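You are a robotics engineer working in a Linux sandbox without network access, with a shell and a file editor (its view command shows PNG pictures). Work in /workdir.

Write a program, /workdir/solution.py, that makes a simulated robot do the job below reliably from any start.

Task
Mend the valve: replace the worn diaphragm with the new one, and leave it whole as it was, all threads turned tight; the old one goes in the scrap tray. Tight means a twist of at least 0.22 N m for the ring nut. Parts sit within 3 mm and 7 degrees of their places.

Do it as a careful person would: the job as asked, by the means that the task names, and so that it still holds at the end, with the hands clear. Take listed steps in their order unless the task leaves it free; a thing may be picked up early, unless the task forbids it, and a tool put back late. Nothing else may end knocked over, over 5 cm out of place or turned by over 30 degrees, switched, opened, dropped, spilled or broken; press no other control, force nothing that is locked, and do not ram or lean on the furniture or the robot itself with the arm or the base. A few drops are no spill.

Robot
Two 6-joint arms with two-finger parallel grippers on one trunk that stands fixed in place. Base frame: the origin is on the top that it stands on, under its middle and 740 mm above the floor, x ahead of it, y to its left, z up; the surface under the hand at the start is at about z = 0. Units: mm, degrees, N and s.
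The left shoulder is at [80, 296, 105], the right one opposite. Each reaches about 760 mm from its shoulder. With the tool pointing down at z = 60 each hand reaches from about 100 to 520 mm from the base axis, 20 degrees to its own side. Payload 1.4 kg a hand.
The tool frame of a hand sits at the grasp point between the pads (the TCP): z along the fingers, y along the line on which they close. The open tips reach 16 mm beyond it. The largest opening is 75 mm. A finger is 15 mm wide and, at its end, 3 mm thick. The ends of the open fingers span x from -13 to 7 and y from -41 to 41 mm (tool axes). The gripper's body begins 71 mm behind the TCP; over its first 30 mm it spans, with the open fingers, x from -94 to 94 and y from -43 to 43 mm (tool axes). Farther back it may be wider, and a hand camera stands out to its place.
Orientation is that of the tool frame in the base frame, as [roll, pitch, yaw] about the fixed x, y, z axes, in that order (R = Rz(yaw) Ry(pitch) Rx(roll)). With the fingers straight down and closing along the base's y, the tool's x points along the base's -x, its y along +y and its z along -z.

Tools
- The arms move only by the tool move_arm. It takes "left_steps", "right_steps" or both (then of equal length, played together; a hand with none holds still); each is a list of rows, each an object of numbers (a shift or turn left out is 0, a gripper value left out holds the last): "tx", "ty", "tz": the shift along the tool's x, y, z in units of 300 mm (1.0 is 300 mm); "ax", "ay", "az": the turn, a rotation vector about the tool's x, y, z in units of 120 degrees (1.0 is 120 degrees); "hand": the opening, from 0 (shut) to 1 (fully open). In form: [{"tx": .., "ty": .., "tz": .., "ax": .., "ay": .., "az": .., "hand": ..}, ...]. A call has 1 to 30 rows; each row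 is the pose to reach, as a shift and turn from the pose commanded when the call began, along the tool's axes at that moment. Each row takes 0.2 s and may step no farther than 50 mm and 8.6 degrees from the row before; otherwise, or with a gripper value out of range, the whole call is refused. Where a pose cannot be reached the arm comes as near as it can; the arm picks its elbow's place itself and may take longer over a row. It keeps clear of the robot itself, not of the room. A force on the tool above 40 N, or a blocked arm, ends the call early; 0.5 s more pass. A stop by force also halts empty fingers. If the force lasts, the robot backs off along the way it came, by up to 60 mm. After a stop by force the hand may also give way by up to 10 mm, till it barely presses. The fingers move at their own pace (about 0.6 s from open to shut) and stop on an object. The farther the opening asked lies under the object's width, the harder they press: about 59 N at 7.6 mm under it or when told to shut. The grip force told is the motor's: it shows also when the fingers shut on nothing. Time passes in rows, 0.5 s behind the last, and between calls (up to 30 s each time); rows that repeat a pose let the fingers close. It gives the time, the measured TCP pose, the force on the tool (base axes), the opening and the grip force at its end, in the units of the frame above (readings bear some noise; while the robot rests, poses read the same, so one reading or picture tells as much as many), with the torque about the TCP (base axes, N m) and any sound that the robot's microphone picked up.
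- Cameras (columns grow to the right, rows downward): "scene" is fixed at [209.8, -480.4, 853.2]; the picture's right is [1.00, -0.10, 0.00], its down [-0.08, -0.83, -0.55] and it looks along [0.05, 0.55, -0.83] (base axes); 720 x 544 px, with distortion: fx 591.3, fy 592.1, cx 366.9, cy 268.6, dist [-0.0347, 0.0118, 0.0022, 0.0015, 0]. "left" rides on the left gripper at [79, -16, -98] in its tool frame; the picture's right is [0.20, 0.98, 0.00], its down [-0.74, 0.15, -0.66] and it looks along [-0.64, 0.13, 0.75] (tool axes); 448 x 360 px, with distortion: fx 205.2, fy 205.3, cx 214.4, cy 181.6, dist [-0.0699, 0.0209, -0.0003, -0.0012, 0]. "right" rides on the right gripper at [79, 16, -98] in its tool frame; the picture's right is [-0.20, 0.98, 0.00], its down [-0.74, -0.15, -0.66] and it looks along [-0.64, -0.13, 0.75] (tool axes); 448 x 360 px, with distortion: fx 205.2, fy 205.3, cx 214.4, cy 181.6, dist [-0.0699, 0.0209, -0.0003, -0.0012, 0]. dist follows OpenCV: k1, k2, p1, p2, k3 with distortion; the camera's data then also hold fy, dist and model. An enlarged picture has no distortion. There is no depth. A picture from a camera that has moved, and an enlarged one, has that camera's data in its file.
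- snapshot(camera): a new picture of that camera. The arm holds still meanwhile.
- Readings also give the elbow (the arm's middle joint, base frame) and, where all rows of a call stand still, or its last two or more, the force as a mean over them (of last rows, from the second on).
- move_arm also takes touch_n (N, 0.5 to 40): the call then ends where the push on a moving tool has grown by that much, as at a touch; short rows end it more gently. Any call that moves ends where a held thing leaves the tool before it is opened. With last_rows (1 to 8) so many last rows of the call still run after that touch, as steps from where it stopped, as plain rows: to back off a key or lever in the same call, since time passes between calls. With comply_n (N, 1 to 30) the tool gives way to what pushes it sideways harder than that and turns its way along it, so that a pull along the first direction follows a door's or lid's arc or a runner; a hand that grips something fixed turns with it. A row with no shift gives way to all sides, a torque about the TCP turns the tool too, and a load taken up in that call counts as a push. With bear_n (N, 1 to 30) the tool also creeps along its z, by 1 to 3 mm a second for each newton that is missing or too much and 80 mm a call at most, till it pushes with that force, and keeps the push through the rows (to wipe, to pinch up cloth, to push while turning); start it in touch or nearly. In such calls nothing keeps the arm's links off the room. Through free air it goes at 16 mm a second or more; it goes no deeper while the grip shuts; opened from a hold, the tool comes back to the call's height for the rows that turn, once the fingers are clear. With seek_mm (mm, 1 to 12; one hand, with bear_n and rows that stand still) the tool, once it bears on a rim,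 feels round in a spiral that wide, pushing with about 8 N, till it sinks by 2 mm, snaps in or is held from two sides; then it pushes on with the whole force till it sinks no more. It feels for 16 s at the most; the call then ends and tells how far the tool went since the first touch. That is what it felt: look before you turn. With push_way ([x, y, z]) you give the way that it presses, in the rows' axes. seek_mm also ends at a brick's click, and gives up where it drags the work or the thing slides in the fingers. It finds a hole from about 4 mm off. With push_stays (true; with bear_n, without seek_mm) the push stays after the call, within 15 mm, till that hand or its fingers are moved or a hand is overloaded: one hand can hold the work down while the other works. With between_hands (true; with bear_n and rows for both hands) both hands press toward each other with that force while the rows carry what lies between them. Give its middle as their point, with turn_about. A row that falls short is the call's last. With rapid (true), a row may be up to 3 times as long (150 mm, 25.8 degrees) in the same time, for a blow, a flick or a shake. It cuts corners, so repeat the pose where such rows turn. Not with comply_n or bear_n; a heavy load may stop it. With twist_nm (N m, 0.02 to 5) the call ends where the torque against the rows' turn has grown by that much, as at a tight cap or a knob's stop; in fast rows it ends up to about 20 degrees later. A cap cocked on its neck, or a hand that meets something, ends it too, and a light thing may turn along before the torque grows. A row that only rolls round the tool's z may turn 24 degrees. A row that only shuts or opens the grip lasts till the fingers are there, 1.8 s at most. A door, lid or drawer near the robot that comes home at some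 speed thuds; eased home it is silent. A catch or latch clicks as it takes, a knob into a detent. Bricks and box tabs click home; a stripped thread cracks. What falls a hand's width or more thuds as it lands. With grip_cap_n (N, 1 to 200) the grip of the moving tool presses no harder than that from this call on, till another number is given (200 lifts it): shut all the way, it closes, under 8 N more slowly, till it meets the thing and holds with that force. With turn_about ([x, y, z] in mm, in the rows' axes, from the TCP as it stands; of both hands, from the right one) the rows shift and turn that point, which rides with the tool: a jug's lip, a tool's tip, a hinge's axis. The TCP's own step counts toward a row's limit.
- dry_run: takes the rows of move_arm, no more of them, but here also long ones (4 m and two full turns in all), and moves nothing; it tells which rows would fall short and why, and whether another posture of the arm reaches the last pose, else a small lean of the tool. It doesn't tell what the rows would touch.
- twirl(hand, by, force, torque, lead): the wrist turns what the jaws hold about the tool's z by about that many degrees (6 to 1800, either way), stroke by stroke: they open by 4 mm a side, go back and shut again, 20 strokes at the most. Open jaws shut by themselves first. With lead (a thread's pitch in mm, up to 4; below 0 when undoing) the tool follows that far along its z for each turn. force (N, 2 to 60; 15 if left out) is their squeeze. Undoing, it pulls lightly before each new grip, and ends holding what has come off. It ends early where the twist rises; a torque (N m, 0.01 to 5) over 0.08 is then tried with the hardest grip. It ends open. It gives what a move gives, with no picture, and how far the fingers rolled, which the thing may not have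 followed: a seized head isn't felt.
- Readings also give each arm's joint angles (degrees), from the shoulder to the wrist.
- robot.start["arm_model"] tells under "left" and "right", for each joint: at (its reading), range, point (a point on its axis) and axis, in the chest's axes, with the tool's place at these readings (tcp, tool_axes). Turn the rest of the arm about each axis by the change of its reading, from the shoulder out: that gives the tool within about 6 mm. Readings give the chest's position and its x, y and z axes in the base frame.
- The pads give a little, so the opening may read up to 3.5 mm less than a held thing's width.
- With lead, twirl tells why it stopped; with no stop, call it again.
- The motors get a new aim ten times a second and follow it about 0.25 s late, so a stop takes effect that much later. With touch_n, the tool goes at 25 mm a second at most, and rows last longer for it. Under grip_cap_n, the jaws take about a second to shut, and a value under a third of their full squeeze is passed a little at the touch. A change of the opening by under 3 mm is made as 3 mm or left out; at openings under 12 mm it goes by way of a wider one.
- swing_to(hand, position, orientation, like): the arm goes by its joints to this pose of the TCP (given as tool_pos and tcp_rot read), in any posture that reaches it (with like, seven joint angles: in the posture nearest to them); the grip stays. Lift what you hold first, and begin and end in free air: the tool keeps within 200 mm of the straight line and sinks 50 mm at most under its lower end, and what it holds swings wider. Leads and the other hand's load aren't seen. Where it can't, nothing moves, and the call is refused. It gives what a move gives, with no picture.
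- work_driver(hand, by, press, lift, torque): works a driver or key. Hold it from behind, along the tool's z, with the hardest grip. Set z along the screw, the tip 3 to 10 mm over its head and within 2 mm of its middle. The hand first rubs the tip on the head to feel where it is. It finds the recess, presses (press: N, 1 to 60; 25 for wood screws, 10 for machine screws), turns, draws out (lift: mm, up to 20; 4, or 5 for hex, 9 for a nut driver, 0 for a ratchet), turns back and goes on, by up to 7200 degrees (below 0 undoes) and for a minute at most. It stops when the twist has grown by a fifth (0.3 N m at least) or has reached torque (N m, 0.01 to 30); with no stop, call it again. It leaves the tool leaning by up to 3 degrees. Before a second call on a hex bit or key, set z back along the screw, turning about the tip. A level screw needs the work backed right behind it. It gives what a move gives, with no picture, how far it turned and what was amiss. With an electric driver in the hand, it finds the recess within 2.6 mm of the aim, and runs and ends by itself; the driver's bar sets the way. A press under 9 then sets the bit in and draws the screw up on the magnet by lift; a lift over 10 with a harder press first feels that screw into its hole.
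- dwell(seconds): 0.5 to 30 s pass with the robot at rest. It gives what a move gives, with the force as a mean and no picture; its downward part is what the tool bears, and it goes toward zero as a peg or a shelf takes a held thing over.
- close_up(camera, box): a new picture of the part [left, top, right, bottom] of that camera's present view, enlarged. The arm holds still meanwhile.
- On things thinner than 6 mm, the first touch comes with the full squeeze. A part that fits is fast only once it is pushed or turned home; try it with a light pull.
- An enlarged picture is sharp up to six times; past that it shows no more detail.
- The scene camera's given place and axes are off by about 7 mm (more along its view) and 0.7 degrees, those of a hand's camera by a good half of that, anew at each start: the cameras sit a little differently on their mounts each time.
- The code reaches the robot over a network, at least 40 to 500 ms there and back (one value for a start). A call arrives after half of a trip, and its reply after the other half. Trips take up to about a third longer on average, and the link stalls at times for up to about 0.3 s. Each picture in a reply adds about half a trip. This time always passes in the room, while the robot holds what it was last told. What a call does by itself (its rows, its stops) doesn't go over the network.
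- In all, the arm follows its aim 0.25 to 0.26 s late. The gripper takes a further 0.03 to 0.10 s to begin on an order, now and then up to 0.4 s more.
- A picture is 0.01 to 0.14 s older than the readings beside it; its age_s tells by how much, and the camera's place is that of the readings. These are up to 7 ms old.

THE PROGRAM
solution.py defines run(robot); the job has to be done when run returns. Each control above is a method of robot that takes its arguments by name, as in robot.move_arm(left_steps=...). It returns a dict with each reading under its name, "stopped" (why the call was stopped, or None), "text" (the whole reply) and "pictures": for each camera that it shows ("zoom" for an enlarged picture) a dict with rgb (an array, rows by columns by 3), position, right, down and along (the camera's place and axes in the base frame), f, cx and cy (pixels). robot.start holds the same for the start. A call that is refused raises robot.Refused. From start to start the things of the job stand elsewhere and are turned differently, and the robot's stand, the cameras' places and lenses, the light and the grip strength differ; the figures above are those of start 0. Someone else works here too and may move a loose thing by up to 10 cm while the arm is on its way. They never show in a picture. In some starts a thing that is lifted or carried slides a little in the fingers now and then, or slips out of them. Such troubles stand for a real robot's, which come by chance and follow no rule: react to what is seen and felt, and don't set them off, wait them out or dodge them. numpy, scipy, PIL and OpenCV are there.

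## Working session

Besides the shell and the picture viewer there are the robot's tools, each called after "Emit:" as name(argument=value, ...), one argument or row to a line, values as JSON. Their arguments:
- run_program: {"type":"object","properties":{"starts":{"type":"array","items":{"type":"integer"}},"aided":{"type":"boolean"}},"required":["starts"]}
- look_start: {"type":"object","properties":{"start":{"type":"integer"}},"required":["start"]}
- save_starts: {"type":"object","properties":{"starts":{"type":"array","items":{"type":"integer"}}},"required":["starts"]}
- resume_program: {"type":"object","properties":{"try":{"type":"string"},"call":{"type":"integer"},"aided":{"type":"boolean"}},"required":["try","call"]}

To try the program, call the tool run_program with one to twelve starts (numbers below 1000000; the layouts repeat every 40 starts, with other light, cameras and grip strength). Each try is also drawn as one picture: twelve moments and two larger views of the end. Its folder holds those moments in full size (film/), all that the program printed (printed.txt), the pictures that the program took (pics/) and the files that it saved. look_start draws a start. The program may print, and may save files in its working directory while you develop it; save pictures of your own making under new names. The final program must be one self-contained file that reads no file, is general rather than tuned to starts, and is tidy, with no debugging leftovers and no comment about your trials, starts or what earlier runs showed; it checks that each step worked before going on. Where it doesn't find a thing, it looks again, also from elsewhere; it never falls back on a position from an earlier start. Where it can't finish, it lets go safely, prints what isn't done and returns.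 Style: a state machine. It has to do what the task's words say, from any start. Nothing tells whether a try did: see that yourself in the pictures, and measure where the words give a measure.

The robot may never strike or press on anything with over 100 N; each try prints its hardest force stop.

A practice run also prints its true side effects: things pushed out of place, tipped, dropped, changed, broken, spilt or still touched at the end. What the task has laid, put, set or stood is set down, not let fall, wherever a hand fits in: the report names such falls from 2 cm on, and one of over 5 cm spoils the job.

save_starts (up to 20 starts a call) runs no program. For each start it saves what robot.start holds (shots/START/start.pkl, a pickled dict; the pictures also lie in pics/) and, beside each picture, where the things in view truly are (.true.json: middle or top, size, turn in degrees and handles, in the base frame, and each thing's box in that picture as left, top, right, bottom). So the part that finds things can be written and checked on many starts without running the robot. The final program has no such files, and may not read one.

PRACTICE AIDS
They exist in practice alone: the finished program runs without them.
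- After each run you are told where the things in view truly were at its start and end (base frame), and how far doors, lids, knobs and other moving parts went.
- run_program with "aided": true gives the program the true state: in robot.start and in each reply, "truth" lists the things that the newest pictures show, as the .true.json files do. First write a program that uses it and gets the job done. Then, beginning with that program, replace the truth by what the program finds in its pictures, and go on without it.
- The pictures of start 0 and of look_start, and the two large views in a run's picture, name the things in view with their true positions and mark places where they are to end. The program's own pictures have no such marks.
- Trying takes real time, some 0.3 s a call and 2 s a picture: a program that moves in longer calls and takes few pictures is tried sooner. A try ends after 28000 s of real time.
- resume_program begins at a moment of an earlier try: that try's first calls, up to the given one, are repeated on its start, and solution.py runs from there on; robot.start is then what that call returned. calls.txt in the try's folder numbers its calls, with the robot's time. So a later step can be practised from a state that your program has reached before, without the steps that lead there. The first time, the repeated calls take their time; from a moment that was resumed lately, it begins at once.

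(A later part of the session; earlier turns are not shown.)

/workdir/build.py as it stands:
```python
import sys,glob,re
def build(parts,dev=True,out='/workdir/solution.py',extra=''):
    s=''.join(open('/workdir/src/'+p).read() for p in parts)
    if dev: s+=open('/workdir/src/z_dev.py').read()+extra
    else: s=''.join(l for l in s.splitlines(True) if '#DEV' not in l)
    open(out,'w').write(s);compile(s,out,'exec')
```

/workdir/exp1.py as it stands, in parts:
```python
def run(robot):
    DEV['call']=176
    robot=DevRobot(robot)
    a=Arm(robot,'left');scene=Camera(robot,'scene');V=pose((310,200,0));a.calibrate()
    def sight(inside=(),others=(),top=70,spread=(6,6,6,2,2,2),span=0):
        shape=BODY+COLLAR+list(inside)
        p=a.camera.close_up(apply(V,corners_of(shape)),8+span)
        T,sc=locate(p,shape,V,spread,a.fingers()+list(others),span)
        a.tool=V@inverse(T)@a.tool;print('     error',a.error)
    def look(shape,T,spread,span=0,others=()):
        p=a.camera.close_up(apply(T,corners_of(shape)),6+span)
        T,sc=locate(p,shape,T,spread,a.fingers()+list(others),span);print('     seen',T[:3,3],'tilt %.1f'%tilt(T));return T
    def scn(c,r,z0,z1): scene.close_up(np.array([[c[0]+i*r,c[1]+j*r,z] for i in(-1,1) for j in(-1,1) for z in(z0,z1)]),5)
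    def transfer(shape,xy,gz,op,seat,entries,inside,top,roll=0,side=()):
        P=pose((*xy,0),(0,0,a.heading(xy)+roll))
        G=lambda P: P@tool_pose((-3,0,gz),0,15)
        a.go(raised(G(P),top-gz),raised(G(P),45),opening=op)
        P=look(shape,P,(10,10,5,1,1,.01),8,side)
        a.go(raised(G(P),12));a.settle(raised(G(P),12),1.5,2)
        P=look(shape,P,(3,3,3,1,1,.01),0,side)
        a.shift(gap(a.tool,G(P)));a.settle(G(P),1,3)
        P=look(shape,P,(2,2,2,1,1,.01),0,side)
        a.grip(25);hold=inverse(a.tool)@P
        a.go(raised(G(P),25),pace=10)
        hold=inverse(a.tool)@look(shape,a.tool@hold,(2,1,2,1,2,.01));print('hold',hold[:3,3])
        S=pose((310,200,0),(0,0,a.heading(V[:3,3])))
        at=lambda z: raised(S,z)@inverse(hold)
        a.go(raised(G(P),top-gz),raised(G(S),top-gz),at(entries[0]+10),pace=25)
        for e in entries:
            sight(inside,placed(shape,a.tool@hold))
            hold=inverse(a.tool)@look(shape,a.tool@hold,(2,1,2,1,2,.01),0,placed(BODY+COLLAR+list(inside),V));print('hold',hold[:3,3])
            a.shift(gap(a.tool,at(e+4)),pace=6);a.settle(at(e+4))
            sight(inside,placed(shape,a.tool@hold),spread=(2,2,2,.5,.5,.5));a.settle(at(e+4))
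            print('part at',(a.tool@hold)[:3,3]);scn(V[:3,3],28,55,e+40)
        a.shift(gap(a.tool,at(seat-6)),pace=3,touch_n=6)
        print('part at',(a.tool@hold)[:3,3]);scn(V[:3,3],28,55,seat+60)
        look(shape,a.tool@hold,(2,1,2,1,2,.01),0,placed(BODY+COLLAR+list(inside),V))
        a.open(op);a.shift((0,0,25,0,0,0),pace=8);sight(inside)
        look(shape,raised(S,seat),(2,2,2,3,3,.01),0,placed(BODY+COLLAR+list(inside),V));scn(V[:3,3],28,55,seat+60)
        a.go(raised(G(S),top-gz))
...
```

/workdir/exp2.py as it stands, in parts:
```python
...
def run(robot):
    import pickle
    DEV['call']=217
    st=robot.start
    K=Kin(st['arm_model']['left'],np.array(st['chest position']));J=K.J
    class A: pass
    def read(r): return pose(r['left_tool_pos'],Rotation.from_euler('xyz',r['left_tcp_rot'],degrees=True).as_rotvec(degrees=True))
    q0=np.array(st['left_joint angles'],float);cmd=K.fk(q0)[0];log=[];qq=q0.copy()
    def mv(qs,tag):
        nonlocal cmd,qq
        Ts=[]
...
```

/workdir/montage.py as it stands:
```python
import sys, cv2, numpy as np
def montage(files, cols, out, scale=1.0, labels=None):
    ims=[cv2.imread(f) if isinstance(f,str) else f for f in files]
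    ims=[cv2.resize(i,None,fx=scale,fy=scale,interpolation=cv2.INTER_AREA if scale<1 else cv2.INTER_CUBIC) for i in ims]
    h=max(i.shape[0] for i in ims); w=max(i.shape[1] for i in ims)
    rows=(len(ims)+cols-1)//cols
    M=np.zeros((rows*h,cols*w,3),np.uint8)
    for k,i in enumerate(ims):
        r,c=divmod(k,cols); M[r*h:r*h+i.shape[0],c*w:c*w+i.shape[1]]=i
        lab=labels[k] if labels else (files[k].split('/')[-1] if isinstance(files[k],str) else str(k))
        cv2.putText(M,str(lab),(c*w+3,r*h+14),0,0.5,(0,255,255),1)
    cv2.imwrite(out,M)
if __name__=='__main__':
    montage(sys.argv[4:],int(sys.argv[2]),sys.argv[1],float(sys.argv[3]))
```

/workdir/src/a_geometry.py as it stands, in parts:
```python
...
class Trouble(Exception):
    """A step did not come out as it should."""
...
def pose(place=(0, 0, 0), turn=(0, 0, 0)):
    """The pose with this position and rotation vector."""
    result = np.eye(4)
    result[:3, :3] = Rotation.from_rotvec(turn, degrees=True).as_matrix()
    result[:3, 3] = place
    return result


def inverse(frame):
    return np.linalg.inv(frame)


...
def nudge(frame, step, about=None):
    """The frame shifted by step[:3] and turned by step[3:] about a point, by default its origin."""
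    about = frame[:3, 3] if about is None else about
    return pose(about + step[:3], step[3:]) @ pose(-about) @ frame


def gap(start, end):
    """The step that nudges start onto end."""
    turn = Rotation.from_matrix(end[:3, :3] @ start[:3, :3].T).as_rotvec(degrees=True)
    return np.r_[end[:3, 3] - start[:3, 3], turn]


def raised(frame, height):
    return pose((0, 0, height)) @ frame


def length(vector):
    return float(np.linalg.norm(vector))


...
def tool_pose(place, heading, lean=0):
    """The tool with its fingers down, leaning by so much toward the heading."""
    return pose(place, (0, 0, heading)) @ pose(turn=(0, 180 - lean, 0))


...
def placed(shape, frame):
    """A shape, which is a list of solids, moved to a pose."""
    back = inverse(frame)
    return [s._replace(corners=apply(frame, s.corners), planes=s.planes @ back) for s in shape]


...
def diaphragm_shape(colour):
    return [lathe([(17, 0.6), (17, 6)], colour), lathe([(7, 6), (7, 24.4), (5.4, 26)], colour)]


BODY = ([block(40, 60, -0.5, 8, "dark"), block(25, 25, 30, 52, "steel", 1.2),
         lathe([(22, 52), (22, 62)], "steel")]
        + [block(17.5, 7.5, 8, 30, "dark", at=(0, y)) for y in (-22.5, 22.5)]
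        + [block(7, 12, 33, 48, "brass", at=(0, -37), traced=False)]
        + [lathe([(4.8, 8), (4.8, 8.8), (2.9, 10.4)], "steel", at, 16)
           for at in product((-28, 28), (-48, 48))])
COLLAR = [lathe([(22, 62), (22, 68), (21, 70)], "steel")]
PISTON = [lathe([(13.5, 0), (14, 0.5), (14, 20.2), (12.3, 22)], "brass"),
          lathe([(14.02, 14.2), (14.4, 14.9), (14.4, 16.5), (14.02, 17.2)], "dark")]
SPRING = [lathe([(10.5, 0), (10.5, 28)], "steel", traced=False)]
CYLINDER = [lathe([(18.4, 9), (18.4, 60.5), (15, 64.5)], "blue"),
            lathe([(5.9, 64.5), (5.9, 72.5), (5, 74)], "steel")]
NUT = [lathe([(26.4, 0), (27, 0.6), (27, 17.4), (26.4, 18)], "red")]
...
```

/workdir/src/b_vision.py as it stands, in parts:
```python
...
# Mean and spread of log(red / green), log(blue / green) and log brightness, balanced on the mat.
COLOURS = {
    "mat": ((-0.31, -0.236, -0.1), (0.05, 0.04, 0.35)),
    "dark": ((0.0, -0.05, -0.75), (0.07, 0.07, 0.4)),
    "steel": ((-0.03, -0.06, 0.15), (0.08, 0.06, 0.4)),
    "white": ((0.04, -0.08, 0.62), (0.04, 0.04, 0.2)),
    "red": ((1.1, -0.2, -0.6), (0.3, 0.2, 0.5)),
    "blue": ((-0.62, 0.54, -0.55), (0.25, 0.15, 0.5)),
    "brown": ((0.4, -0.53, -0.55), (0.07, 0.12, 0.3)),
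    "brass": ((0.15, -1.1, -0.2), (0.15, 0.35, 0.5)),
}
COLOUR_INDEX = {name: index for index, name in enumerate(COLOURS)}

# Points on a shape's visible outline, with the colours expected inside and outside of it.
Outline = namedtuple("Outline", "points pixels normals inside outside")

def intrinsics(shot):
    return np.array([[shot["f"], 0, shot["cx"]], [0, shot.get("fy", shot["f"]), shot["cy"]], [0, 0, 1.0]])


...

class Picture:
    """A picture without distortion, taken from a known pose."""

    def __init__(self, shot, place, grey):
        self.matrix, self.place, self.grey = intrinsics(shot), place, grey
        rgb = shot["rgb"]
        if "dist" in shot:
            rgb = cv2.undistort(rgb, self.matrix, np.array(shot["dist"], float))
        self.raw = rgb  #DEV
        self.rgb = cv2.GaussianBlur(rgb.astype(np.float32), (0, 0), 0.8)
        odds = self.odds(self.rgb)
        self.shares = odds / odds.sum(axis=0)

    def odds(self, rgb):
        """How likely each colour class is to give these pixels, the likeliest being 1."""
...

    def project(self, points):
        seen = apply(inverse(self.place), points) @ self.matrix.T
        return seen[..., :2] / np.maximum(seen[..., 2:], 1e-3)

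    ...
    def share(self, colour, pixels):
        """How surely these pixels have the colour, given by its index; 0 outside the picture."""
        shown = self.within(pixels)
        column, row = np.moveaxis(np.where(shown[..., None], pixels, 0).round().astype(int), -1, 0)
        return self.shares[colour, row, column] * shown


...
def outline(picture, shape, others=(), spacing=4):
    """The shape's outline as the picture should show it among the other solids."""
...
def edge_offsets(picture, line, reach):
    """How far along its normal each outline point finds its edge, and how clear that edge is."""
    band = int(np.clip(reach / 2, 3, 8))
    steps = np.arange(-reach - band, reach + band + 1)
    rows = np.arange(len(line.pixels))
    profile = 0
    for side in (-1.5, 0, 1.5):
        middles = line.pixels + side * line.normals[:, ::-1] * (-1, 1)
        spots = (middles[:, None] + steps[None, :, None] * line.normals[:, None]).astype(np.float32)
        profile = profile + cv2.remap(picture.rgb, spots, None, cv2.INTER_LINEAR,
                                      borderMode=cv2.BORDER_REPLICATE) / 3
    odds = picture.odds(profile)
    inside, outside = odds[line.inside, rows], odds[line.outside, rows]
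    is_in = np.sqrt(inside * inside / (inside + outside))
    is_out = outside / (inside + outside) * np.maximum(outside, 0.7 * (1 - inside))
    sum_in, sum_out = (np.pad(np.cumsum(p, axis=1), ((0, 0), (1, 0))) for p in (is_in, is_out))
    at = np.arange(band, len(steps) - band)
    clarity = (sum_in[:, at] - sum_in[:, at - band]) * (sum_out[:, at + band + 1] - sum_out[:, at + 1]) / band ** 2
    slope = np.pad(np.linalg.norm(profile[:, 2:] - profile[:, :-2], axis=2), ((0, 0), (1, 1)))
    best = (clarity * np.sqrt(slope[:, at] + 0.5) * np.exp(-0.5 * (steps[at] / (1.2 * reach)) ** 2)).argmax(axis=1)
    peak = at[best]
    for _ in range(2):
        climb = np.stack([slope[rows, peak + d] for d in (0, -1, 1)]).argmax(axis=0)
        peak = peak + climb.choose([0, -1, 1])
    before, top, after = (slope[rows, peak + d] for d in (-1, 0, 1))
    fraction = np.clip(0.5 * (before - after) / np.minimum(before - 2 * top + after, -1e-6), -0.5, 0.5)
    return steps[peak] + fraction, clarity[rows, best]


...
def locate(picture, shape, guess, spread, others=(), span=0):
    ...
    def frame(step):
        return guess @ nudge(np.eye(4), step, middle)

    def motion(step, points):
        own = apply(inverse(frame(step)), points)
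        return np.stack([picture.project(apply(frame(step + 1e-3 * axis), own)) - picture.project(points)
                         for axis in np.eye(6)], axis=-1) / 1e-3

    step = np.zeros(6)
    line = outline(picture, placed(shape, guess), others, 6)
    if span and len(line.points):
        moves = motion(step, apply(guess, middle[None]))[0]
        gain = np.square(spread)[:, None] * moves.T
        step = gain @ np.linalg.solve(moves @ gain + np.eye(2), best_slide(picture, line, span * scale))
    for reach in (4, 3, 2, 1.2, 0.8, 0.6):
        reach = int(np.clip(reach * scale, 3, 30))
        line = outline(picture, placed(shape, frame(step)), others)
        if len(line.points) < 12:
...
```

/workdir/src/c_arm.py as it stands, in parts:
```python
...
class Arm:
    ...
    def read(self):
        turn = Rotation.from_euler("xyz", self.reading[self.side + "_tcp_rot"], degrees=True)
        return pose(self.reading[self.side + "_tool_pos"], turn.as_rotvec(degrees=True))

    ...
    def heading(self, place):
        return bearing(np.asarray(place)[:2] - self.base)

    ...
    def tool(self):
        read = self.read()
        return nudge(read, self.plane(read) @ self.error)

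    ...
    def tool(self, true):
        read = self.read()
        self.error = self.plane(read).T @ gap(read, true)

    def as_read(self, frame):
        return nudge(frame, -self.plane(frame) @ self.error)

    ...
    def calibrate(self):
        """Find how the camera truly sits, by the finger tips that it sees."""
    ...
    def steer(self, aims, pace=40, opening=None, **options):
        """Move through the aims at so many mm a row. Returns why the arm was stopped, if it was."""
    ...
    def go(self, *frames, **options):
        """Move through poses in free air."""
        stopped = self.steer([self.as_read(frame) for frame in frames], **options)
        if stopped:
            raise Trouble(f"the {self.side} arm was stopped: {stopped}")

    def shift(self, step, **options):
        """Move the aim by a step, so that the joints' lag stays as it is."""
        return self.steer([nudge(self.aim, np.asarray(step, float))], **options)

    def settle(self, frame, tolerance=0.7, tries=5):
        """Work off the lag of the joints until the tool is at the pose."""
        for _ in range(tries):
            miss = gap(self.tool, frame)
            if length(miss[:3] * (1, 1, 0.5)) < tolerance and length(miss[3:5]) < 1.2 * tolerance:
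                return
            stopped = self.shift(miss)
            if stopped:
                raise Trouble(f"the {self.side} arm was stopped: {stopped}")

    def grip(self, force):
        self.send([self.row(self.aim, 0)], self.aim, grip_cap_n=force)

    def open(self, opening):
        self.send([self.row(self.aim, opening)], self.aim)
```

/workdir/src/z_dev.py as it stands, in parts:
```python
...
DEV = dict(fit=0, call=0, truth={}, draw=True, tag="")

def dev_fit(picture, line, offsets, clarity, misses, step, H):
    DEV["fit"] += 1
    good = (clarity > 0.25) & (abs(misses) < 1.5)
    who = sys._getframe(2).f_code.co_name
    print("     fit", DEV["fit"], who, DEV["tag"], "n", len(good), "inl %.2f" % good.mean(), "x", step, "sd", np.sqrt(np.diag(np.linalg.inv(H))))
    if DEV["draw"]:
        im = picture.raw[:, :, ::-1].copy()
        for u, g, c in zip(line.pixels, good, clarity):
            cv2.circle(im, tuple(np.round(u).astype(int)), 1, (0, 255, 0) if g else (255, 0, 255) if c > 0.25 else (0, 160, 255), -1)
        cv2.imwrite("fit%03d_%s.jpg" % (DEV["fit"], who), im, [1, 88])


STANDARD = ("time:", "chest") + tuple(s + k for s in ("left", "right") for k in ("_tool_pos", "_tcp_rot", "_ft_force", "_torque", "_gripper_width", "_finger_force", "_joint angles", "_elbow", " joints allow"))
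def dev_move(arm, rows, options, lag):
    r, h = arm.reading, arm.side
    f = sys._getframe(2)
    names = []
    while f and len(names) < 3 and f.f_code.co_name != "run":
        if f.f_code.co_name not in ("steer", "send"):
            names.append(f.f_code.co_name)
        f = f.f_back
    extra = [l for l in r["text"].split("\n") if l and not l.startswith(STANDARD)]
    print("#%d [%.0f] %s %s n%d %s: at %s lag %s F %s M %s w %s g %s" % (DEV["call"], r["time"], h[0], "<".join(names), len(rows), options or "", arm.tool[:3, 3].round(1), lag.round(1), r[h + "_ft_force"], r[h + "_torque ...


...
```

```bash
cd /workdir && df -h . | tail -1 && python3 - <<'E'
s=open('src/b_vision.py').read()
a=s.index('COLOURS = {');b=s.index('# Points on a shape')
s=s[:a]+'''COLOURS = {
    "mat": ((-0.31, -0.236, -0.15), (0.05, 0.04, 0.5)),
    "dark": ((0.0, -0.06, -0.8), (0.06, 0.06, 0.45)),
    "steel": ((-0.04, -0.07, 0.1), (0.09, 0.06, 0.5)),
    "white": ((0.02, -0.08, 0.4), (0.05, 0.04, 0.45)),
    "red": ((1.1, -0.2, -0.6), (0.3, 0.2, 0.6)),
    "blue": ((-0.62, 0.54, -0.55), (0.25, 0.15, 0.6)),
    "brown": ((0.4, -0.53, -0.65), (0.08, 0.13, 0.45)),
    "brass": ((0.13, -1.1, -0.2), (0.15, 0.35, 0.5)),
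}
COLOUR_INDEX = {name: index for index, name in enumerate(COLOURS)}
MEANS, SPREADS = np.array(list(COLOURS.values()), np.float32).swapaxes(0, 1)

'''+s[b:]
a=s.index('        odds = self.odds(self.rgb)');b=s.index('    def project')
s=s[:a]+'''        logs = np.log((self.rgb + 2) / grey.astype(np.float32))
        self.traits = np.dstack([logs[..., 0] - logs[..., 1], logs[..., 2] - logs[..., 1],
                                 np.log(np.exp(logs).mean(axis=-1) / 0.84)])

'''+s[b:]
s=s.replace("self.matrix, self.place, self.grey = intrinsics(shot), place, grey","self.matrix, self.place = intrinsics(shot), place")
s=s.replace("        self.raw = rgb  #DEV\n","        self.raw, self.grey = rgb, grey  #DEV\n")
s=s.replace('''class Picture:''','''def likeness(traits, colour):
    """From 0 to 1, how well pixels suit the colours with these indices."""
    excess = (((traits - MEANS[colour]) / SPREADS[colour]) ** 2).sum(axis=-1) - 2
    return (1 + np.maximum(excess, 0) / 6) ** -3


class Picture:''')
s=s.replace("return self.shares[colour, row, column] * shown","return likeness(self.traits[row, column], colour) * shown")
s=s.replace('"""How surely these pixels have the colour, given by its index; 0 outside the picture."""','"""How well these pixels suit the colours with these indices; 0 outside the picture."""')
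a=s.index('    profile = 0\n');b=s.index('    best = (clarity')
s=s[:a]+'''    across = line.normals[:, None] * steps[:, None]
    spots = [(line.pixels + side * line.normals[:, ::-1] * (-1, 1))[:, None] + across for side in (-1.5, 0, 1.5)]
    rgb, traits = (np.mean([cv2.remap(layer, spot.astype(np.float32), None, cv2.INTER_LINEAR,
                                      borderMode=cv2.BORDER_REPLICATE) for spot in spots], axis=0)
                   for layer in (picture.rgb, picture.traits))
    at = np.arange(band, len(steps) - band)

    def both_sides(values):
        sums = np.pad(np.cumsum(values, axis=1), ((0, 0), (1, 0))) / band
        return sums[:, at] - sums[:, at - band], sums[:, at + band + 1] - sums[:, at + 1]

    expected = MEANS[line.inside] - MEANS[line.outside]
    telling = expected / (SPREADS[line.inside] ** 2 + SPREADS[line.outside] ** 2)
    inner, outer = both_sides(np.einsum("nsc,nc->ns", traits, telling) / (telling * expected).sum(axis=1)[:, None])
    own_inside, own_outside = both_sides(likeness(traits, line.inside[:, None]))
    _, ground = both_sides(likeness(traits, line.outside[:, None]))
    contrast = np.clip(2.5 * (inner - outer), 0, 1)
    clarity = np.sqrt(own_inside) * np.maximum(contrast * np.sqrt(ground), 0.6 * (own_inside - own_outside))
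    slope = np.pad(np.linalg.norm(rgb[:, 2:] - rgb[:, :-2], axis=2), ((0, 0), (1, 1)))
'''+s[b:]
s=s.replace('''    step = np.zeros(6)
    line = outline(picture, placed''','''    dev_keep(picture, shape, guess, spread, others, span)  #DEV
    step = np.zeros(6)
    line = outline(picture, placed''')
open('src/b_vision.py','w').write(s)

s=open('src/c_arm.py').read()
a=s.index('    def settle');b=s.index('    def grip')
s=s[:a]+'''    def settle(self, goal, point=np.eye(4), tolerance=0.8, tries=6, detour=(0, 7, 7)):
        """Bring a frame that rides with the tool to the goal; returns how far it is off sideways.

        The joints stick, but they lag alike when they come from the same side. So each correction
        comes in from a detour (outward, across, up), taken only along the axes that are off.
        """
        for attempt in range(tries + 1):
            frame = self.tool @ point
            plane, miss = self.plane(frame), gap(frame, goal)
            outward, across, up = abs(plane.T @ miss)[:3] > np.array([1, 1, 2]) * tolerance
            askew = length(miss[3:5]) > 2 * tolerance
            if attempt == tries or not (outward or across or up or askew):
                return length(miss[:2])
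            axes = np.array([outward or up or askew, across or askew, outward or up or askew])
            step = plane.T @ miss * np.r_[axes, askew, askew, 0] * (1 if attempt < 2 else 0.7)
            aim = nudge(self.aim, plane @ step, frame[:3, 3])
            aside = pose(plane[:3, :3] @ (axes * detour)) @ aim
            self.check(self.steer([aside, aside, aim] if np.any(detour) else [aim], pace=10))

'''+s[b:]
s=s.replace('''        stopped = self.steer([self.as_read(frame) for frame in frames], **options)
        if stopped:
            raise Trouble(f"the {self.side} arm was stopped: {stopped}")
''','''        self.check(self.steer([self.as_read(frame) for frame in frames], **options))

    def check(self, stopped):
        if stopped:
            raise Trouble(f"the {self.side} arm was stopped: {stopped}")
''')
open('src/c_arm.py','w').write(s)

s=open('src/z_dev.py').read()
s=s.replace('''def dev_fit(''','''def dev_keep(picture, shape, guess, spread, others, span):
    if DEV["draw"]:
        pack = lambda S: [(s.corners.astype(np.float32), s.colour, s.traced) for s in S]
        pickle.dump(dict(png=cv2.imencode(".png", picture.raw)[1].tobytes(), K=picture.matrix, place=picture.place, grey=picture.grey, shape=pack(shape), guess=guess, spread=spread, others=pack(others), span=span, who=sys._getframe(2).f_code.co_name), open("fit%03d.pkl" % (DEV["fit"] + 1), "wb"))


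def dev_fit(''')
s=s.replace('''and not l.startswith(STANDARD)]''','''and not l.startswith(STANDARD) and "mean force" not in l and l != r["stopped"]]''')
open('src/z_dev.py','w').write(s)

s=open('exp1.py').read()
s=s.replace("DEV['call']=176","DEV['call']=217")
a=s.index('    def transfer');
s=s[:a]+'''    def transfer(shape,xy,gz,op,seat,entry,inside,top,roll=0,side=(),hang=()):
        P=pose((*xy,0),(0,0,a.heading(xy)+roll))
        G=lambda P: P@tool_pose((-3,0,gz),0,15)
        a.go(raised(G(P),top-gz),raised(G(P),55),opening=op)
        P=look(shape,P,(10,10,5,1,1,.01),8,side)
        a.go(raised(G(P),12))
        P=look(shape,P,(3,3,3,1,1,.01),0,side)
        a.settle(raised(G(P),12),tolerance=1.3,tries=2,detour=(0,0,0))
        a.shift(gap(a.tool,G(P))*[0,0,1,0,0,0]);a.settle(G(P),tolerance=1.3,tries=2,detour=(0,0,0))
        P=look(shape,P,(2,2,2,1,1,.01),0,side)
        a.grip(25);hold=inverse(a.tool)@P
        a.go(raised(G(P),30),pace=10)
        if hang: shape=CYLINDER;hang=placed(NUT,pose((0,0,-7)));hold=hold@pose((0,0,0))
        hold=inverse(a.tool)@look(shape+list(hang),a.tool@hold,(2,1,2,1,2,.01),3);print('hold',hold[:3,3])
        S=pose((310,200,0),(0,0,a.heading(V[:3,3])))
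        at=lambda z: raised(S,z)@inverse(hold)
        a.go(raised(G(P),top-gz),raised(G(S),top-gz),at(entry+12),pace=25)
        sight(inside,placed(shape+list(hang),a.tool@hold))
        hold=inverse(a.tool)@look(shape+list(hang),a.tool@hold,(2,1,2,1,2,.01),0,placed(BODY+COLLAR+list(inside),V));print('hold',hold[:3,3])
        print('miss',a.settle(raised(S,entry+4),hold))
        sight(inside,placed(shape+list(hang),a.tool@hold),spread=(2,2,2,.5,.5,.5));print('miss',a.settle(raised(S,entry+4),hold))
        print('part at',(a.tool@hold)[:3,3]);scn(V[:3,3],28,55,entry+40)
        if hang:
            a.shift((0,0,103-(a.tool@hold)[2,3],0,0,0),pace=5,touch_n=6);print('part at',(a.tool@hold)[:3,3])
        a.shift((0,0,seat-6-(a.tool@hold)[2,3],0,0,0),pace=4,touch_n=6)
        print('part at',(a.tool@hold)[:3,3]);scn(V[:3,3],28,55,seat+60)
        sight(inside,placed(shape+list(hang),a.tool@hold),spread=(2,2,2,.5,.5,.5));print('part at',(a.tool@hold)[:3,3])
        a.open(op);scn(V[:3,3],28,55,seat+60);a.shift((0,0,25,0,0,0),pace=8);sight(inside,placed(shape+list(hang),raised(S,seat)))
        look(shape,raised(S,seat),(2,2,2,3,3,.01),0,placed(BODY+COLLAR+list(inside),V));scn(V[:3,3],28,55,seat+60)
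        if hang: look(NUT,raised(S,69),(2,2,2,3,3,.01),3,placed(BODY+COLLAR,V)+placed(CYLINDER,raised(V,70)))
        a.go(raised(G(S),top-gz))
    W=placed(diaphragm_shape('white'),pose((0,0,62)));PI=PISTON+placed(SPRING,pose((0,0,22)))
    sight(W,span=10)
    a.go(tool_pose((290,230,150),-20,15));a.go(tool_pose((230,240,110),-20,15),opening=75);a.calibrate()
    transfer(PI,(184,225),19,50,76,88,W,150,roll=-55)
    transfer(CYLINDER+NUT,(264,332),40,66,70,133,W+placed(PI,pose((0,0,76))),190,hang=NUT)
'''
open('exp3.py','w').write(s)
E
python3 -c "
from build import build
build(['a_geometry.py','b_vision.py','c_arm.py'],extra=open('exp3.py').read())"
```

```text
/dev/vda        252G  1.6G   80G   2% /
```

Emit:
resume_program(
  try="012_start30",
  call=217,
  aided=true,
)

```text
start 30: the program ran to its end; ended at 420 s after 69 calls; force stops 0; side effects: none; picture: runs/015_start30/film.png
truly, at the start (base frame, mm): new diaphragm middle [251.0, 59.0, 13.0], turned 116.0 degrees; air cylinder middle [310.0, 200.0, 107.0], turned -90.0 degrees; ring nut middle [310.0, 200.0, 72.0], turned -90.0 degrees; scrap tray top [370.0, -130.0, 4.0], turned -90.0 degrees; scrap tray middle [370.0, -130.0, 16.0], turned -90.0 degrees; leaflet middle [584.0, 189.0, 133.0], turned -96.0 degrees
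truly, at the end (base frame, mm): new diaphragm middle [310.0, 199.0, 75.0], turned 146.0 degrees; air cylinder middle [311.0, 199.0, 107.0], turned -90.0 degrees; ring nut middle [310.0, 200.0, 78.0], turned 115.0 degrees; worn diaphragm middle [203.0, 75.0, 12.0], turned -157.0 degrees; scrap tray top [370.0, -130.0, 4.0], turned -90.0 degrees; scrap tray middle [370.0, -130.0, 16.0], turned -90.0 degrees; leaflet middle [584.0, 189.0, 133.0], turned -96.0 degrees
0) -90.0
        TRUTH ring nut ([311.0, 200.0, 138.0], 0) 115.0
#272 [406] l settle<transfer n4 : at [305.8 201.9 173.2] lag [-2.1 -1.5  0.4 -0.7 -0.6  0.2] F [3.3, -0.3, 1.3] M [0.01, 0.02, -0.02] w 36.6 g 21.0  
miss 0.4573624209726989
        TRUTH air cylinder ([311.0, 200.0, 173.0], 0) -90.0
        TRUTH ring nut ([312.0, 200.0, 138.0], 0) 115.0
     fit 20 sight  n 481 inl 0.70 x [-0.71 -0.02 -0.24 -0.01  0.1   0.05] sd [0.2  0.14 0.33 0.15 0.19 0.12]
     error [-0.2  -0.16  2.55  1.16 -1.24 -0.65]
miss 0.5078789463795667
part at [310.32 200.39 136.72]
        TRUTH air cylinder ([311.0, 199.0, 141.0], 0) -90.0
        TRUTH ring nut ([312.0, 199.0, 106.0], 0) 115.0
#275 [409] l shift<transfer n7 {'touch_n': 6}: at [306.9 201.9 141.8] lag [-2.6 -1.5 -1.7 -0.6 -0.5  0.1] F [2.4, -1.5, 1.4] M [0.04, 0.04, 0.04] w 36.6 g 21.0  
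part at [310.88 200.38 105.13]
        TRUTH return spring ([311.0, 199.0, 112.0], 0) -30.0
        TRUTH air cylinder ([311.0, 199.0, 107.0], 0) -90.0
        TRUTH ring nut ([310.0, 200.0, 78.0], 0) 115.0
#276 [412] l shift<transfer n11 {'touch_n': 6}: at [306.5 201.2 107.7] lag [-1.9 -0.6 -8.5 -0.4  0.1  0.2] F [2.7, -0.9, 1.2] M [0.03, 0.08, 0.0] w 36.6 g 20.8 STOP stopped in row 11 (left hand): the force on the tool changed by as much as was asked; the commanded pose now lies on the row's line, as far along as the tool got 
part at [310.84 199.53  71.08]
     fit 21 sight  n 299 inl 0.87 x [ 0.53  0.   -0.21 -0.19  0.1  -0.03] sd [0.28 0.21 0.32 0.22 0.3  0.16]
     error [-0.71 -0.55  2.75  1.38 -1.26 -0.62]
part at [310.28 199.48  71.29]
#279 [414] l open<transfer n1 : at [306.  201.4 108. ] lag [-0.8 -0.5 -2.9 -0.3  0.   0.1] F [1.1, -0.5, 1.3] M [0.07, 0.0, 0.01] w 65.7 g 0.0  
#281 [416] l shift<transfer n4 : at [304.8 202.4 127.5] lag [ 0.4 -1.5  2.7 -0.5 -0.4  0.1] F [0.2, 0.0, -2.0] M [0.02, -0.08, 0.06] w 65.7 g 0.0  
     fit 22 sight  n 302 inl 0.81 x [ 0.74  0.82  0.04 -0.16  0.43  0.17] sd [0.29 0.24 0.33 0.25 0.32 0.16]
     error [-1.51 -1.93  2.67  1.69 -1.6  -0.79]
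     fit 23 look  n 231 inl 0.11 x [ 0.33 -0.87  0.46  0.07  0.02 -0.  ] sd [1.63 0.48 0.86 1.15 2.88 0.01]
     seen [309.99 199.14  70.46] tilt 0.1
     fit 24 look  n 168 inl 0.62 x [-1.92 -0.63  1.01 -0.28  0.26  0.  ] sd [0.34 0.1  0.48 0.94 0.99 0.01]
     seen [307.93 200.1   70.01] tilt 0.4
#286 [420] l go<transfer n2 : at [305.5 200.6 192.3] lag [ 1.7  0.5 -2.3  0.1  0.2  0.5] F [-3.6, 2.9, -3.6] M [-0.09, -0.04, -0.04] w 65.7 g 0.1
```

```bash
cd /workdir && cat runs/015_start30/printed.txt | cut -c1-300; python3 montage.py view/m.png 5 .85 runs/015_start30/fit*.jpg
```

```text
        TRUTH new diaphragm ([310.0, 199.0, 75.0], 0) 146.0
        TRUTH valve piston ([184.0, 225.0, 15.0], 0) -97.0
        TRUTH return spring ([185.0, 224.0, 36.0], 0) -95.0
        TRUTH air cylinder ([264.0, 332.0, 37.0], 0) -59.0
        TRUTH ring nut ([265.0, 332.0, 9.0], 0) 147.0
        TRUTH worn diaphragm ([203.0, 75.0, 12.0], 118) -157.0
        TRUTH scrap tray ([370.0, -130.0, 16.0], 0) -90.0
        TRUTH leaflet ([584.0, 189.0, 133.0], 0) -96.0
     fit 1 calibrate  n 179 inl 0.83 x [-2.03  1.14  1.24 -0.16  0.   -0.  ] sd [0.24 0.07 0.54 0.22 0.28 0.22]
     fit 2 sight  n 396 inl 0.79 x [-1.95  0.41 -1.94 -0.6   1.68  0.82] sd [0.23 0.11 0.33 0.16 0.31 0.15]
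     error [ 0.04 -1.36  1.96  1.17 -1.34 -0.82]
#223 [348] l go n2 : at [292.7 230.7 153.5] lag [-2.6 -0.7 -3.5 -0.1  0.6 -0. ] F [1.2, -1.0, 0.9] M [-0.02, -0.03, -0.01] w 34.1 g 0.0  
#224 [349] l go n2 : at [231.2 239.1 114.1] lag [-1.2  0.9 -4.1  0.2  0.6  0.2] F [2.7, 1.0, 3.1] M [-0.02, 0.06, -0.02] w 74.7 g 0.0  
     fit 3 calibrate  n 135 inl 0.87 x [ 0.24 -0.02 -0.51 -0.06  0.02  0.01] sd [0.17 0.12 0.38 0.23 0.29 0.26]
#226 [353] l go<transfer n12 : at [189.  228.7  79.1] lag [-5.2 -0.7 -5.1  0.1  1.4 -0.5] F [0.8, -0.4, 1.9] M [0.08, 0.04, 0.09] w 49.6 g 0.1  
     fit 4 look  n 167 inl 0.75 x [ 0.27 -1.26  1.13 -0.22 -0.15 -0.  ] sd [0.37 0.08 0.59 0.49 0.44 0.01]
     seen [182.71 224.61   1.13] tilt 0.3
#228 [355] l go<transfer n2 : at [185.2 229.3  32.1] lag [-2.6 -1.7  0.1 -0.2  1.  -0.2] F [0.0, -0.6, 2.0] M [0.03, 0.04, 0.01] w 49.6 g 0.1  
     fit 5 look  n 229 inl 0.79 x [-0.28 -1.13  0.69  0.05 -0.27 -0.  ] sd [0.28 0.06 0.31 0.35 0.34 0.01]
     seen [181.59 224.76   1.82] tilt 0.5
#230 [356] l settle<transfer n1 : at [182.3 227.   31.4] lag [-3.4 -0.7  1.5 -0.1  0.9  0.2] F [3.4, 0.4, 0.2] M [-0.02, -0.06, -0.06] w 49.6 g 0.1  
#231 [357] l shift<transfer n1 : at [180.6 227.   22.1] lag [-1.1 -0.6 -0.  -0.1  0.9  0.2] F [1.4, 0.8, 2.0] M [0.05, 0.06, -0.05] w 49.6 g 0.1  
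     fit 6 look  n 229 inl 0.67 x [ 0.68 -0.17 -0.5   0.04  0.04 -0.  ] sd [0.3  0.08 0.31 0.39 0.37 0.01]
     seen [181.47 224.07   1.33] tilt 0.4
        TRUTH valve piston ([183.0, 224.0, 15.0], 0) -97.0
        TRUTH return spring ([183.0, 224.0, 36.0], 0) -95.0
#233 [360] l grip<transfer n1 {'grip_cap_n': 25}: at [180.6 227.4  20.9] lag [-1.1 -1.   1.2 -0.2  0.6 -0. ] F [-0.7, -0.7, 0.4] M [0.04, -0.07, 0.02] w 27.3 g 21.7  
        TRUTH valve piston ([178.0, 227.0, 37.0], 1) -97.0
        TRUTH return spring ([179.0, 227.0, 58.0], 1) -95.0
#234 [361] l go<transfer n3 : at [176.  230.3  43.6] lag [ 5.3 -3.1  6.8 -0.9 -0.4 -0.1] F [-1.1, -1.0, -3.3] M [0.01, -0.06, 0.05] w 27.3 g 21.1  
     fit 7 look  n 148 inl 0.76 x [-0.41 -0.45 -0.22 -0.1   0.17 -0.  ] sd [0.5  0.11 0.52 0.42 0.45 0.01]
     seen [176.05 227.57  23.78] tilt 1.2
hold [ 2.28 -0.03 19.83]
        TRUTH valve piston ([310.0, 196.0, 118.0], 0) -33.0
        TRUTH return spring ([310.0, 196.0, 139.0], 0) -31.0
#236 [366] l go<transfer n17 : at [307.2 197.8 123.2] lag [ 0.   3.1 -3.4  0.1  0.2  0.7] F [0.6, -0.6, 1.3] M [0.01, 0.06, -0.05] w 27.3 g 21.6  
        TRUTH return spring ([310.0, 197.0, 139.0], 0) -31.0
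     fit 8 sight  n 423 inl 0.75 x [ 1.15  0.33 -0.89 -0.11  0.41  0.06] sd [0.19 0.1  0.26 0.14 0.23 0.14]
     error [-1.37 -2.45  2.81  1.43 -1.67 -0.89]
     fit 9 look  n 169 inl 0.75 x [-0.03  0.01  0.04 -0.02  0.02 -0.  ] sd [0.46 0.1  0.47 0.39 0.39 0.01]
     seen [308.43 196.47 104.33] tilt 0.6
hold [ 2.3  -0.02 19.79]
        TRUTH valve piston ([313.0, 205.0, 107.0], 0) -32.0
        TRUTH return spring ([314.0, 205.0, 128.0], 0) -30.0
#239 [369] l settle<transfer n4 : at [308.5 204.  112.7] lag [-1.3 -1.2 -3.3 -0.1  0.3  0.3] F [0.3, 0.2, 0.3] M [-0.01, 0.05, -0.06] w 27.3 g 21.6  
        TRUTH valve piston ([312.0, 200.0, 107.0], 0) -32.0
        TRUTH return spring ([312.0, 200.0, 128.0], 0) -30.0
#240 [370] l settle<transfer n3 : at [306.8 199.9 112.6] lag [-0.7 -0.1 -2.5 -0.1  0.2  0.4] F [-2.5, 3.3, -2.1] M [-0.03, 0.01, -0.04] w 27.3 g 21.2  
        TRUTH valve piston ([311.0, 199.0, 106.0], 0) -32.0
        TRUTH return spring ([312.0, 199.0, 127.0], 0) -30.0
#241 [372] l settle<transfer n3 : at [306.3 198.6 112.5] lag [ 0.   1.8 -2.4 -0.1  0.2  0.3] F [0.9, 0.3, 0.9] M [-0.02, 0.05, -0.02] w 27.3 g 21.0  
        TRUTH valve piston ([312.0, 202.0, 106.0], 0) -32.0
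        TRUTH return spring ([313.0, 202.0, 127.0], 0) -30.0
#242 [373] l settle<transfer n3 : at [307.3 200.9 112.1] lag [-0.4  1.  -2.  -0.2  0.1  0.4] F [-0.9, 1.4, 0.0] M [-0.02, 0.08, -0.03] w 27.3 g 21.1  
miss 0.26245924078736954
     fit 10 sight  n 392 inl 0.76 x [-0.6  -1.49 -0.25 -0.04 -0.03 -0.2 ] sd [0.19 0.1  0.26 0.14 0.23 0.14]
     error [-1.3  -0.89  3.06  1.47 -1.63 -0.69]
        TRUTH valve piston ([312.0, 200.0, 106.0], 0) -32.0
        TRUTH return spring ([312.0, 201.0, 127.0], 0) -30.0
#244 [375] l settle<transfer n3 : at [307.2 201.4 112.4] lag [-0.2  0.3 -2.  -0.1  0.2  0.3] F [0.1, 0.7, 0.0] M [0.0, 0.01, -0.04] w 27.3 g 20.9  
miss 0.5662998733276162
part at [310.06 200.56  92.67]
        TRUTH return spring ([312.0, 200.0, 127.0], 0) -30.0
        TRUTH valve piston ([310.0, 199.0, 91.0], 0) -32.0
        TRUTH return spring ([310.0, 199.0, 112.0], 0) -30.0
#246 [378] l shift<transfer n6 {'touch_n': 6}: at [305.7 200.7  97.3] lag [ 1.3  1.  -9.6 -0.1  0.2  0.4] F [0.8, 0.0, 0.6] M [-0.05, 0.05, -0.02] w 27.3 g 21.0 STOP stopped in row 6 (left hand): the force on the tool changed by as much as was asked; the commanded pose now lies on the row's line, as
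part at [308.55 199.86  77.57]
     fit 11 sight  n 360 inl 0.79 x [-0.13  0.66  0.23  0.02  0.02  0.01] sd [0.19 0.1  0.25 0.14 0.24 0.14]
     error [-0.96 -1.45  2.83  1.46 -1.65 -0.7 ]
part at [308.68 199.21  77.34]
#249 [380] l open<transfer n1 : at [305.9 200.1  97. ] lag [ 0.3  0.2 -3.   0.   0.1  0.3] F [-0.1, 0.1, 0.0] M [0.03, 0.03, 0.01] w 50.5 g 0.0  
#251 [382] l shift<transfer n4 : at [306.1 200.9 115.9] lag [ 0.1 -0.6  3.1 -0.1 -0.2  0.2] F [-1.5, 0.0, -1.8] M [0.01, -0.07, 0.05] w 50.5 g 0.1  
     fit 12 sight  n 383 inl 0.77 x [ 0.61  0.71  0.01 -0.1   0.06  0.2 ] sd [0.19 0.1  0.26 0.14 0.24 0.14]
     error [-1.29 -2.45  2.82  1.57 -1.67 -0.9 ]
     fit 13 look  n 231 inl 0.73 x [-1.26 -1.31  1.57  0.26 -0.52 -0.  ] sd [0.28 0.06 0.34 0.36 0.31 0.01]
     seen [308.48 199.26  77.57] tilt 0.6
#255 [384] l go<transfer n1 : at [306.1 200.2 147.5] lag [ 1.1  0.9  2.5 -0.2  0.3  0.2] F [-3.9, 1.1, -3.1] M [0.0, -0.05, 0.05] w 50.5 g 0.1  
#256 [387] l go<transfer n8 : at [264.9 333.8 100. ] lag [-3.8 -2.2 -5.  -0.5  0.8  0. ] F [0.9, 0.0, 2.9] M [0.03, 0.07, 0.04] w 66.3 g 0.1  
     fit 14 look  n 233 inl 0.55 x [ 1.08 -2.31  0.93  0.3  -0.53 -0.  ] sd [0.58 0.16 0.7  0.36 0.58 0.01]
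     seen [265.74 330.14   0.93] tilt 0.6
#258 [388] l go<transfer n2 : at [263.5 329.5  55.4] lag [-1.  -0.1 -2.5 -0.1  0.9  0.3] F [-0.3, 0.8, 1.9] M [0.03, 0.07, -0.02] w 66.3 g 0.1  
     fit 15 look  n 264 inl 0.52 x [-1.84 -1.24 -0.14 -0.09 -0.15 -0.  ] sd [0.46 0.14 0.36 0.34 0.62 0.01]
     seen [264.23 328.58   0.77] tilt 0.7
#260 [390] l settle<transfer n1 : at [259.7 328.3  49.8] lag [-0.1  0.7  0.4 -0.   0.3  0.3] F [3.0, 2.2, 1.8] M [-0.01, 0.04, -0.04] w 66.3 g 0.0  
#261 [391] l settle<transfer n1 : at [258.8 328.2  49.6] lag [1.9 1.  3.5 0.  0.1 0.3] F [-2.5, 0.1, -2.8] M [-0.06, -0.02, -0.04] w 66.3 g 0.0  
#262 [392] l shift<transfer n1 : at [262.1 328.9  47.4] lag [-1.9 -0.  -4.1 -0.1  1.   0.3] F [0.0, 0.8, 1.9] M [-0.03, 0.04, -0.04] w 66.3 g 0.0  
#263 [393] l settle<transfer n1 : at [259.5 328.4  40.1] lag [-0.1  0.3 -2.1 -0.1  0.7  0.3] F [0.6, 1.3, 3.7] M [-0.05, 0.07, -0.04] w 66.3 g 0.1  
     fit 16 look  n 257 inl 0.54 x [-0.6  -0.23 -0.11  0.23 -0.09  0.  ] sd [0.39 0.14 0.26 0.29 0.62 0.01]
     seen [263.71 328.43   0.65] tilt 0.9
        TRUTH air cylinder ([264.0, 333.0, 37.0], 0) -59.0
        TRUTH ring nut ([264.0, 333.0, 9.0], 0) 146.0
#265 [396] l grip<transfer n1 {'grip_cap_n': 25}: at [258.7 328.   37.7] lag [ 0.7  0.7  0.3 -0.   0.4  0.3] F [1.2, 0.4, 0.2] M [-0.01, 0.01, 0.0] w 36.6 g 21.1  
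        TRUTH air cylinder ([260.0, 329.0, 63.0], 1) -59.0
        TRUTH ring nut ([260.0, 330.0, 28.0], 1) 146.0
#266 [398] l go<transfer n4 : at [255.2 324.5  64. ] lag [ 5.1  3.1  6.6  0.4 -0.9  0.5] F [-4.0, 0.3, -4.7] M [0.01, -0.08, -0.03] w 36.6 g 21.0  
     fit 17 look  n 206 inl 0.49 x [-0.29  0.77  0.03  0.83  0.16 -0.  ] sd [0.76 0.24 0.52 0.37 1.11 0.01]
     seen [258.85 325.94  26.9 ] tilt 1.3
hold [ 5.75  0.78 36.87]
        TRUTH air cylinder ([314.0, 202.0, 184.0], 1) -89.0
        TRUTH ring nut ([315.0, 202.0, 149.0], 1) 115.0
#268 [401] l go<transfer n12 : at [308.6 202.5 185.2] lag [-2.6 -1.  -3.1 -0.6  0.  -0.2] F [1.4, -0.7, 1.4] M [0.02, 0.04, 0.01] w 36.6 g 21.0  
     fit 18 sight  n 508 inl 0.71 x [ 0.08 -1.23  0.5   0.23 -0.65 -0.3 ] sd [0.2  0.12 0.33 0.13 0.19 0.11]
     error [-0.67 -0.37  2.31  1.12 -1.15 -0.6 ]
     fit 19 look  n 219 inl 0.42 x [-0.07 -0.02  0.33  0.11  0.36  0.  ] sd [0.82 0.28 0.88 0.48 1.35 0.01]
     seen [313.29 203.19 147.91] tilt 1.1
hold [ 5.94  0.82 36.48]
        TRUTH air cylinder ([312.0, 199.0, 171.0], 2) -90.0
        TRUTH ring nut ([312.0, 200.0, 136.0], 2) 115.0
#271 [404] l settle<transfer n3 : at [307.2 201.3 171.6] lag [-2.4 -1.  -0.1 -0.7 -0.6  0.2] F [5.3, 0.1, 2.8] M [0.03, 0.06, -0.06] w 36.6 g 20.9  
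        TRUTH air cylinder ([310.0, 200.0, 173.0], 0) -90.0
        TRUTH ring nut ([311.0, 200.0, 138.0], 0) 115.0
#272 [406] l settle<transfer n4 : at [305.8 201.9 173.2] lag [-2.1 -1.5  0.4 -0.7 -0.6  0.2] F [3.3, -0.3, 1.3] M [0.01, 0.02, -0.02] w 36.6 g 21.0  
miss 0.4573624209726989
        TRUTH air cylinder ([311.0, 200.0, 173.0], 0) -90.0
        TRUTH ring nut ([312.0, 200.0, 138.0], 0) 115.0
     fit 20 sight  n 481 inl 0.70 x [-0.71 -0.02 -0.24 -0.01  0.1   0.05] sd [0.2  0.14 0.33 0.15 0.19 0.12]
     error [-0.2  -0.16  2.55  1.16 -1.24 -0.65]
miss 0.5078789463795667
part at [310.32 200.39 136.72]
        TRUTH air cylinder ([311.0, 199.0, 141.0], 0) -90.0
        TRUTH ring nut ([312.0, 199.0, 106.0], 0) 115.0
#275 [409] l shift<transfer n7 {'touch_n': 6}: at [306.9 201.9 141.8] lag [-2.6 -1.5 -1.7 -0.6 -0.5  0.1] F [2.4, -1.5, 1.4] M [0.04, 0.04, 0.04] w 36.6 g 21.0  
part at [310.88 200.38 105.13]
        TRUTH return spring ([311.0, 199.0, 112.0], 0) -30.0
        TRUTH air cylinder ([311.0, 199.0, 107.0], 0) -90.0
        TRUTH ring nut ([310.0, 200.0, 78.0], 0) 115.0
#276 [412] l shift<transfer n11 {'touch_n': 6}: at [306.5 201.2 107.7] lag [-1.9 -0.6 -8.5 -0.4  0.1  0.2] F [2.7, -0.9, 1.2] M [0.03, 0.08, 0.0] w 36.6 g 20.8 STOP stopped in row 11 (left hand): the force on the tool changed by as much as was asked; the commanded pose now lies on the row's line, as
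part at [310.84 199.53  71.08]
     fit 21 sight  n 299 inl 0.87 x [ 0.53  0.   -0.21 -0.19  0.1  -0.03] sd [0.28 0.21 0.32 0.22 0.3  0.16]
     error [-0.71 -0.55  2.75  1.38 -1.26 -0.62]
part at [310.28 199.48  71.29]
#279 [414] l open<transfer n1 : at [306.  201.4 108. ] lag [-0.8 -0.5 -2.9 -0.3  0.   0.1] F [1.1, -0.5, 1.3] M [0.07, 0.0, 0.01] w 65.7 g 0.0  
#281 [416] l shift<transfer n4 : at [304.8 202.4 127.5] lag [ 0.4 -1.5  2.7 -0.5 -0.4  0.1] F [0.2, 0.0, -2.0] M [0.02, -0.08, 0.06] w 65.7 g 0.0  
     fit 22 sight  n 302 inl 0.81 x [ 0.74  0.82  0.04 -0.16  0.43  0.17] sd [0.29 0.24 0.33 0.25 0.32 0.16]
     error [-1.51 -1.93  2.67  1.69 -1.6  -0.79]
     fit 23 look  n 231 inl 0.11 x [ 0.33 -0.87  0.46  0.07  0.02 -0.  ] sd [1.63 0.48 0.86 1.15 2.88 0.01]
     seen [309.99 199.14  70.46] tilt 0.1
     fit 24 look  n 168 inl 0.62 x [-1.92 -0.63  1.01 -0.28  0.26  0.  ] sd [0.34 0.1  0.48 0.94 0.99 0.01]
     seen [307.93 200.1   70.01] tilt 0.4
#286 [420] l go<transfer n2 : at [305.5 200.6 192.3] lag [ 1.7  0.5 -2.3  0.1  0.2  0.5] F [-3.6, 2.9, -3.6] M [-0.09, -0.04, -0.04] w 65.7 g 0.1  
```

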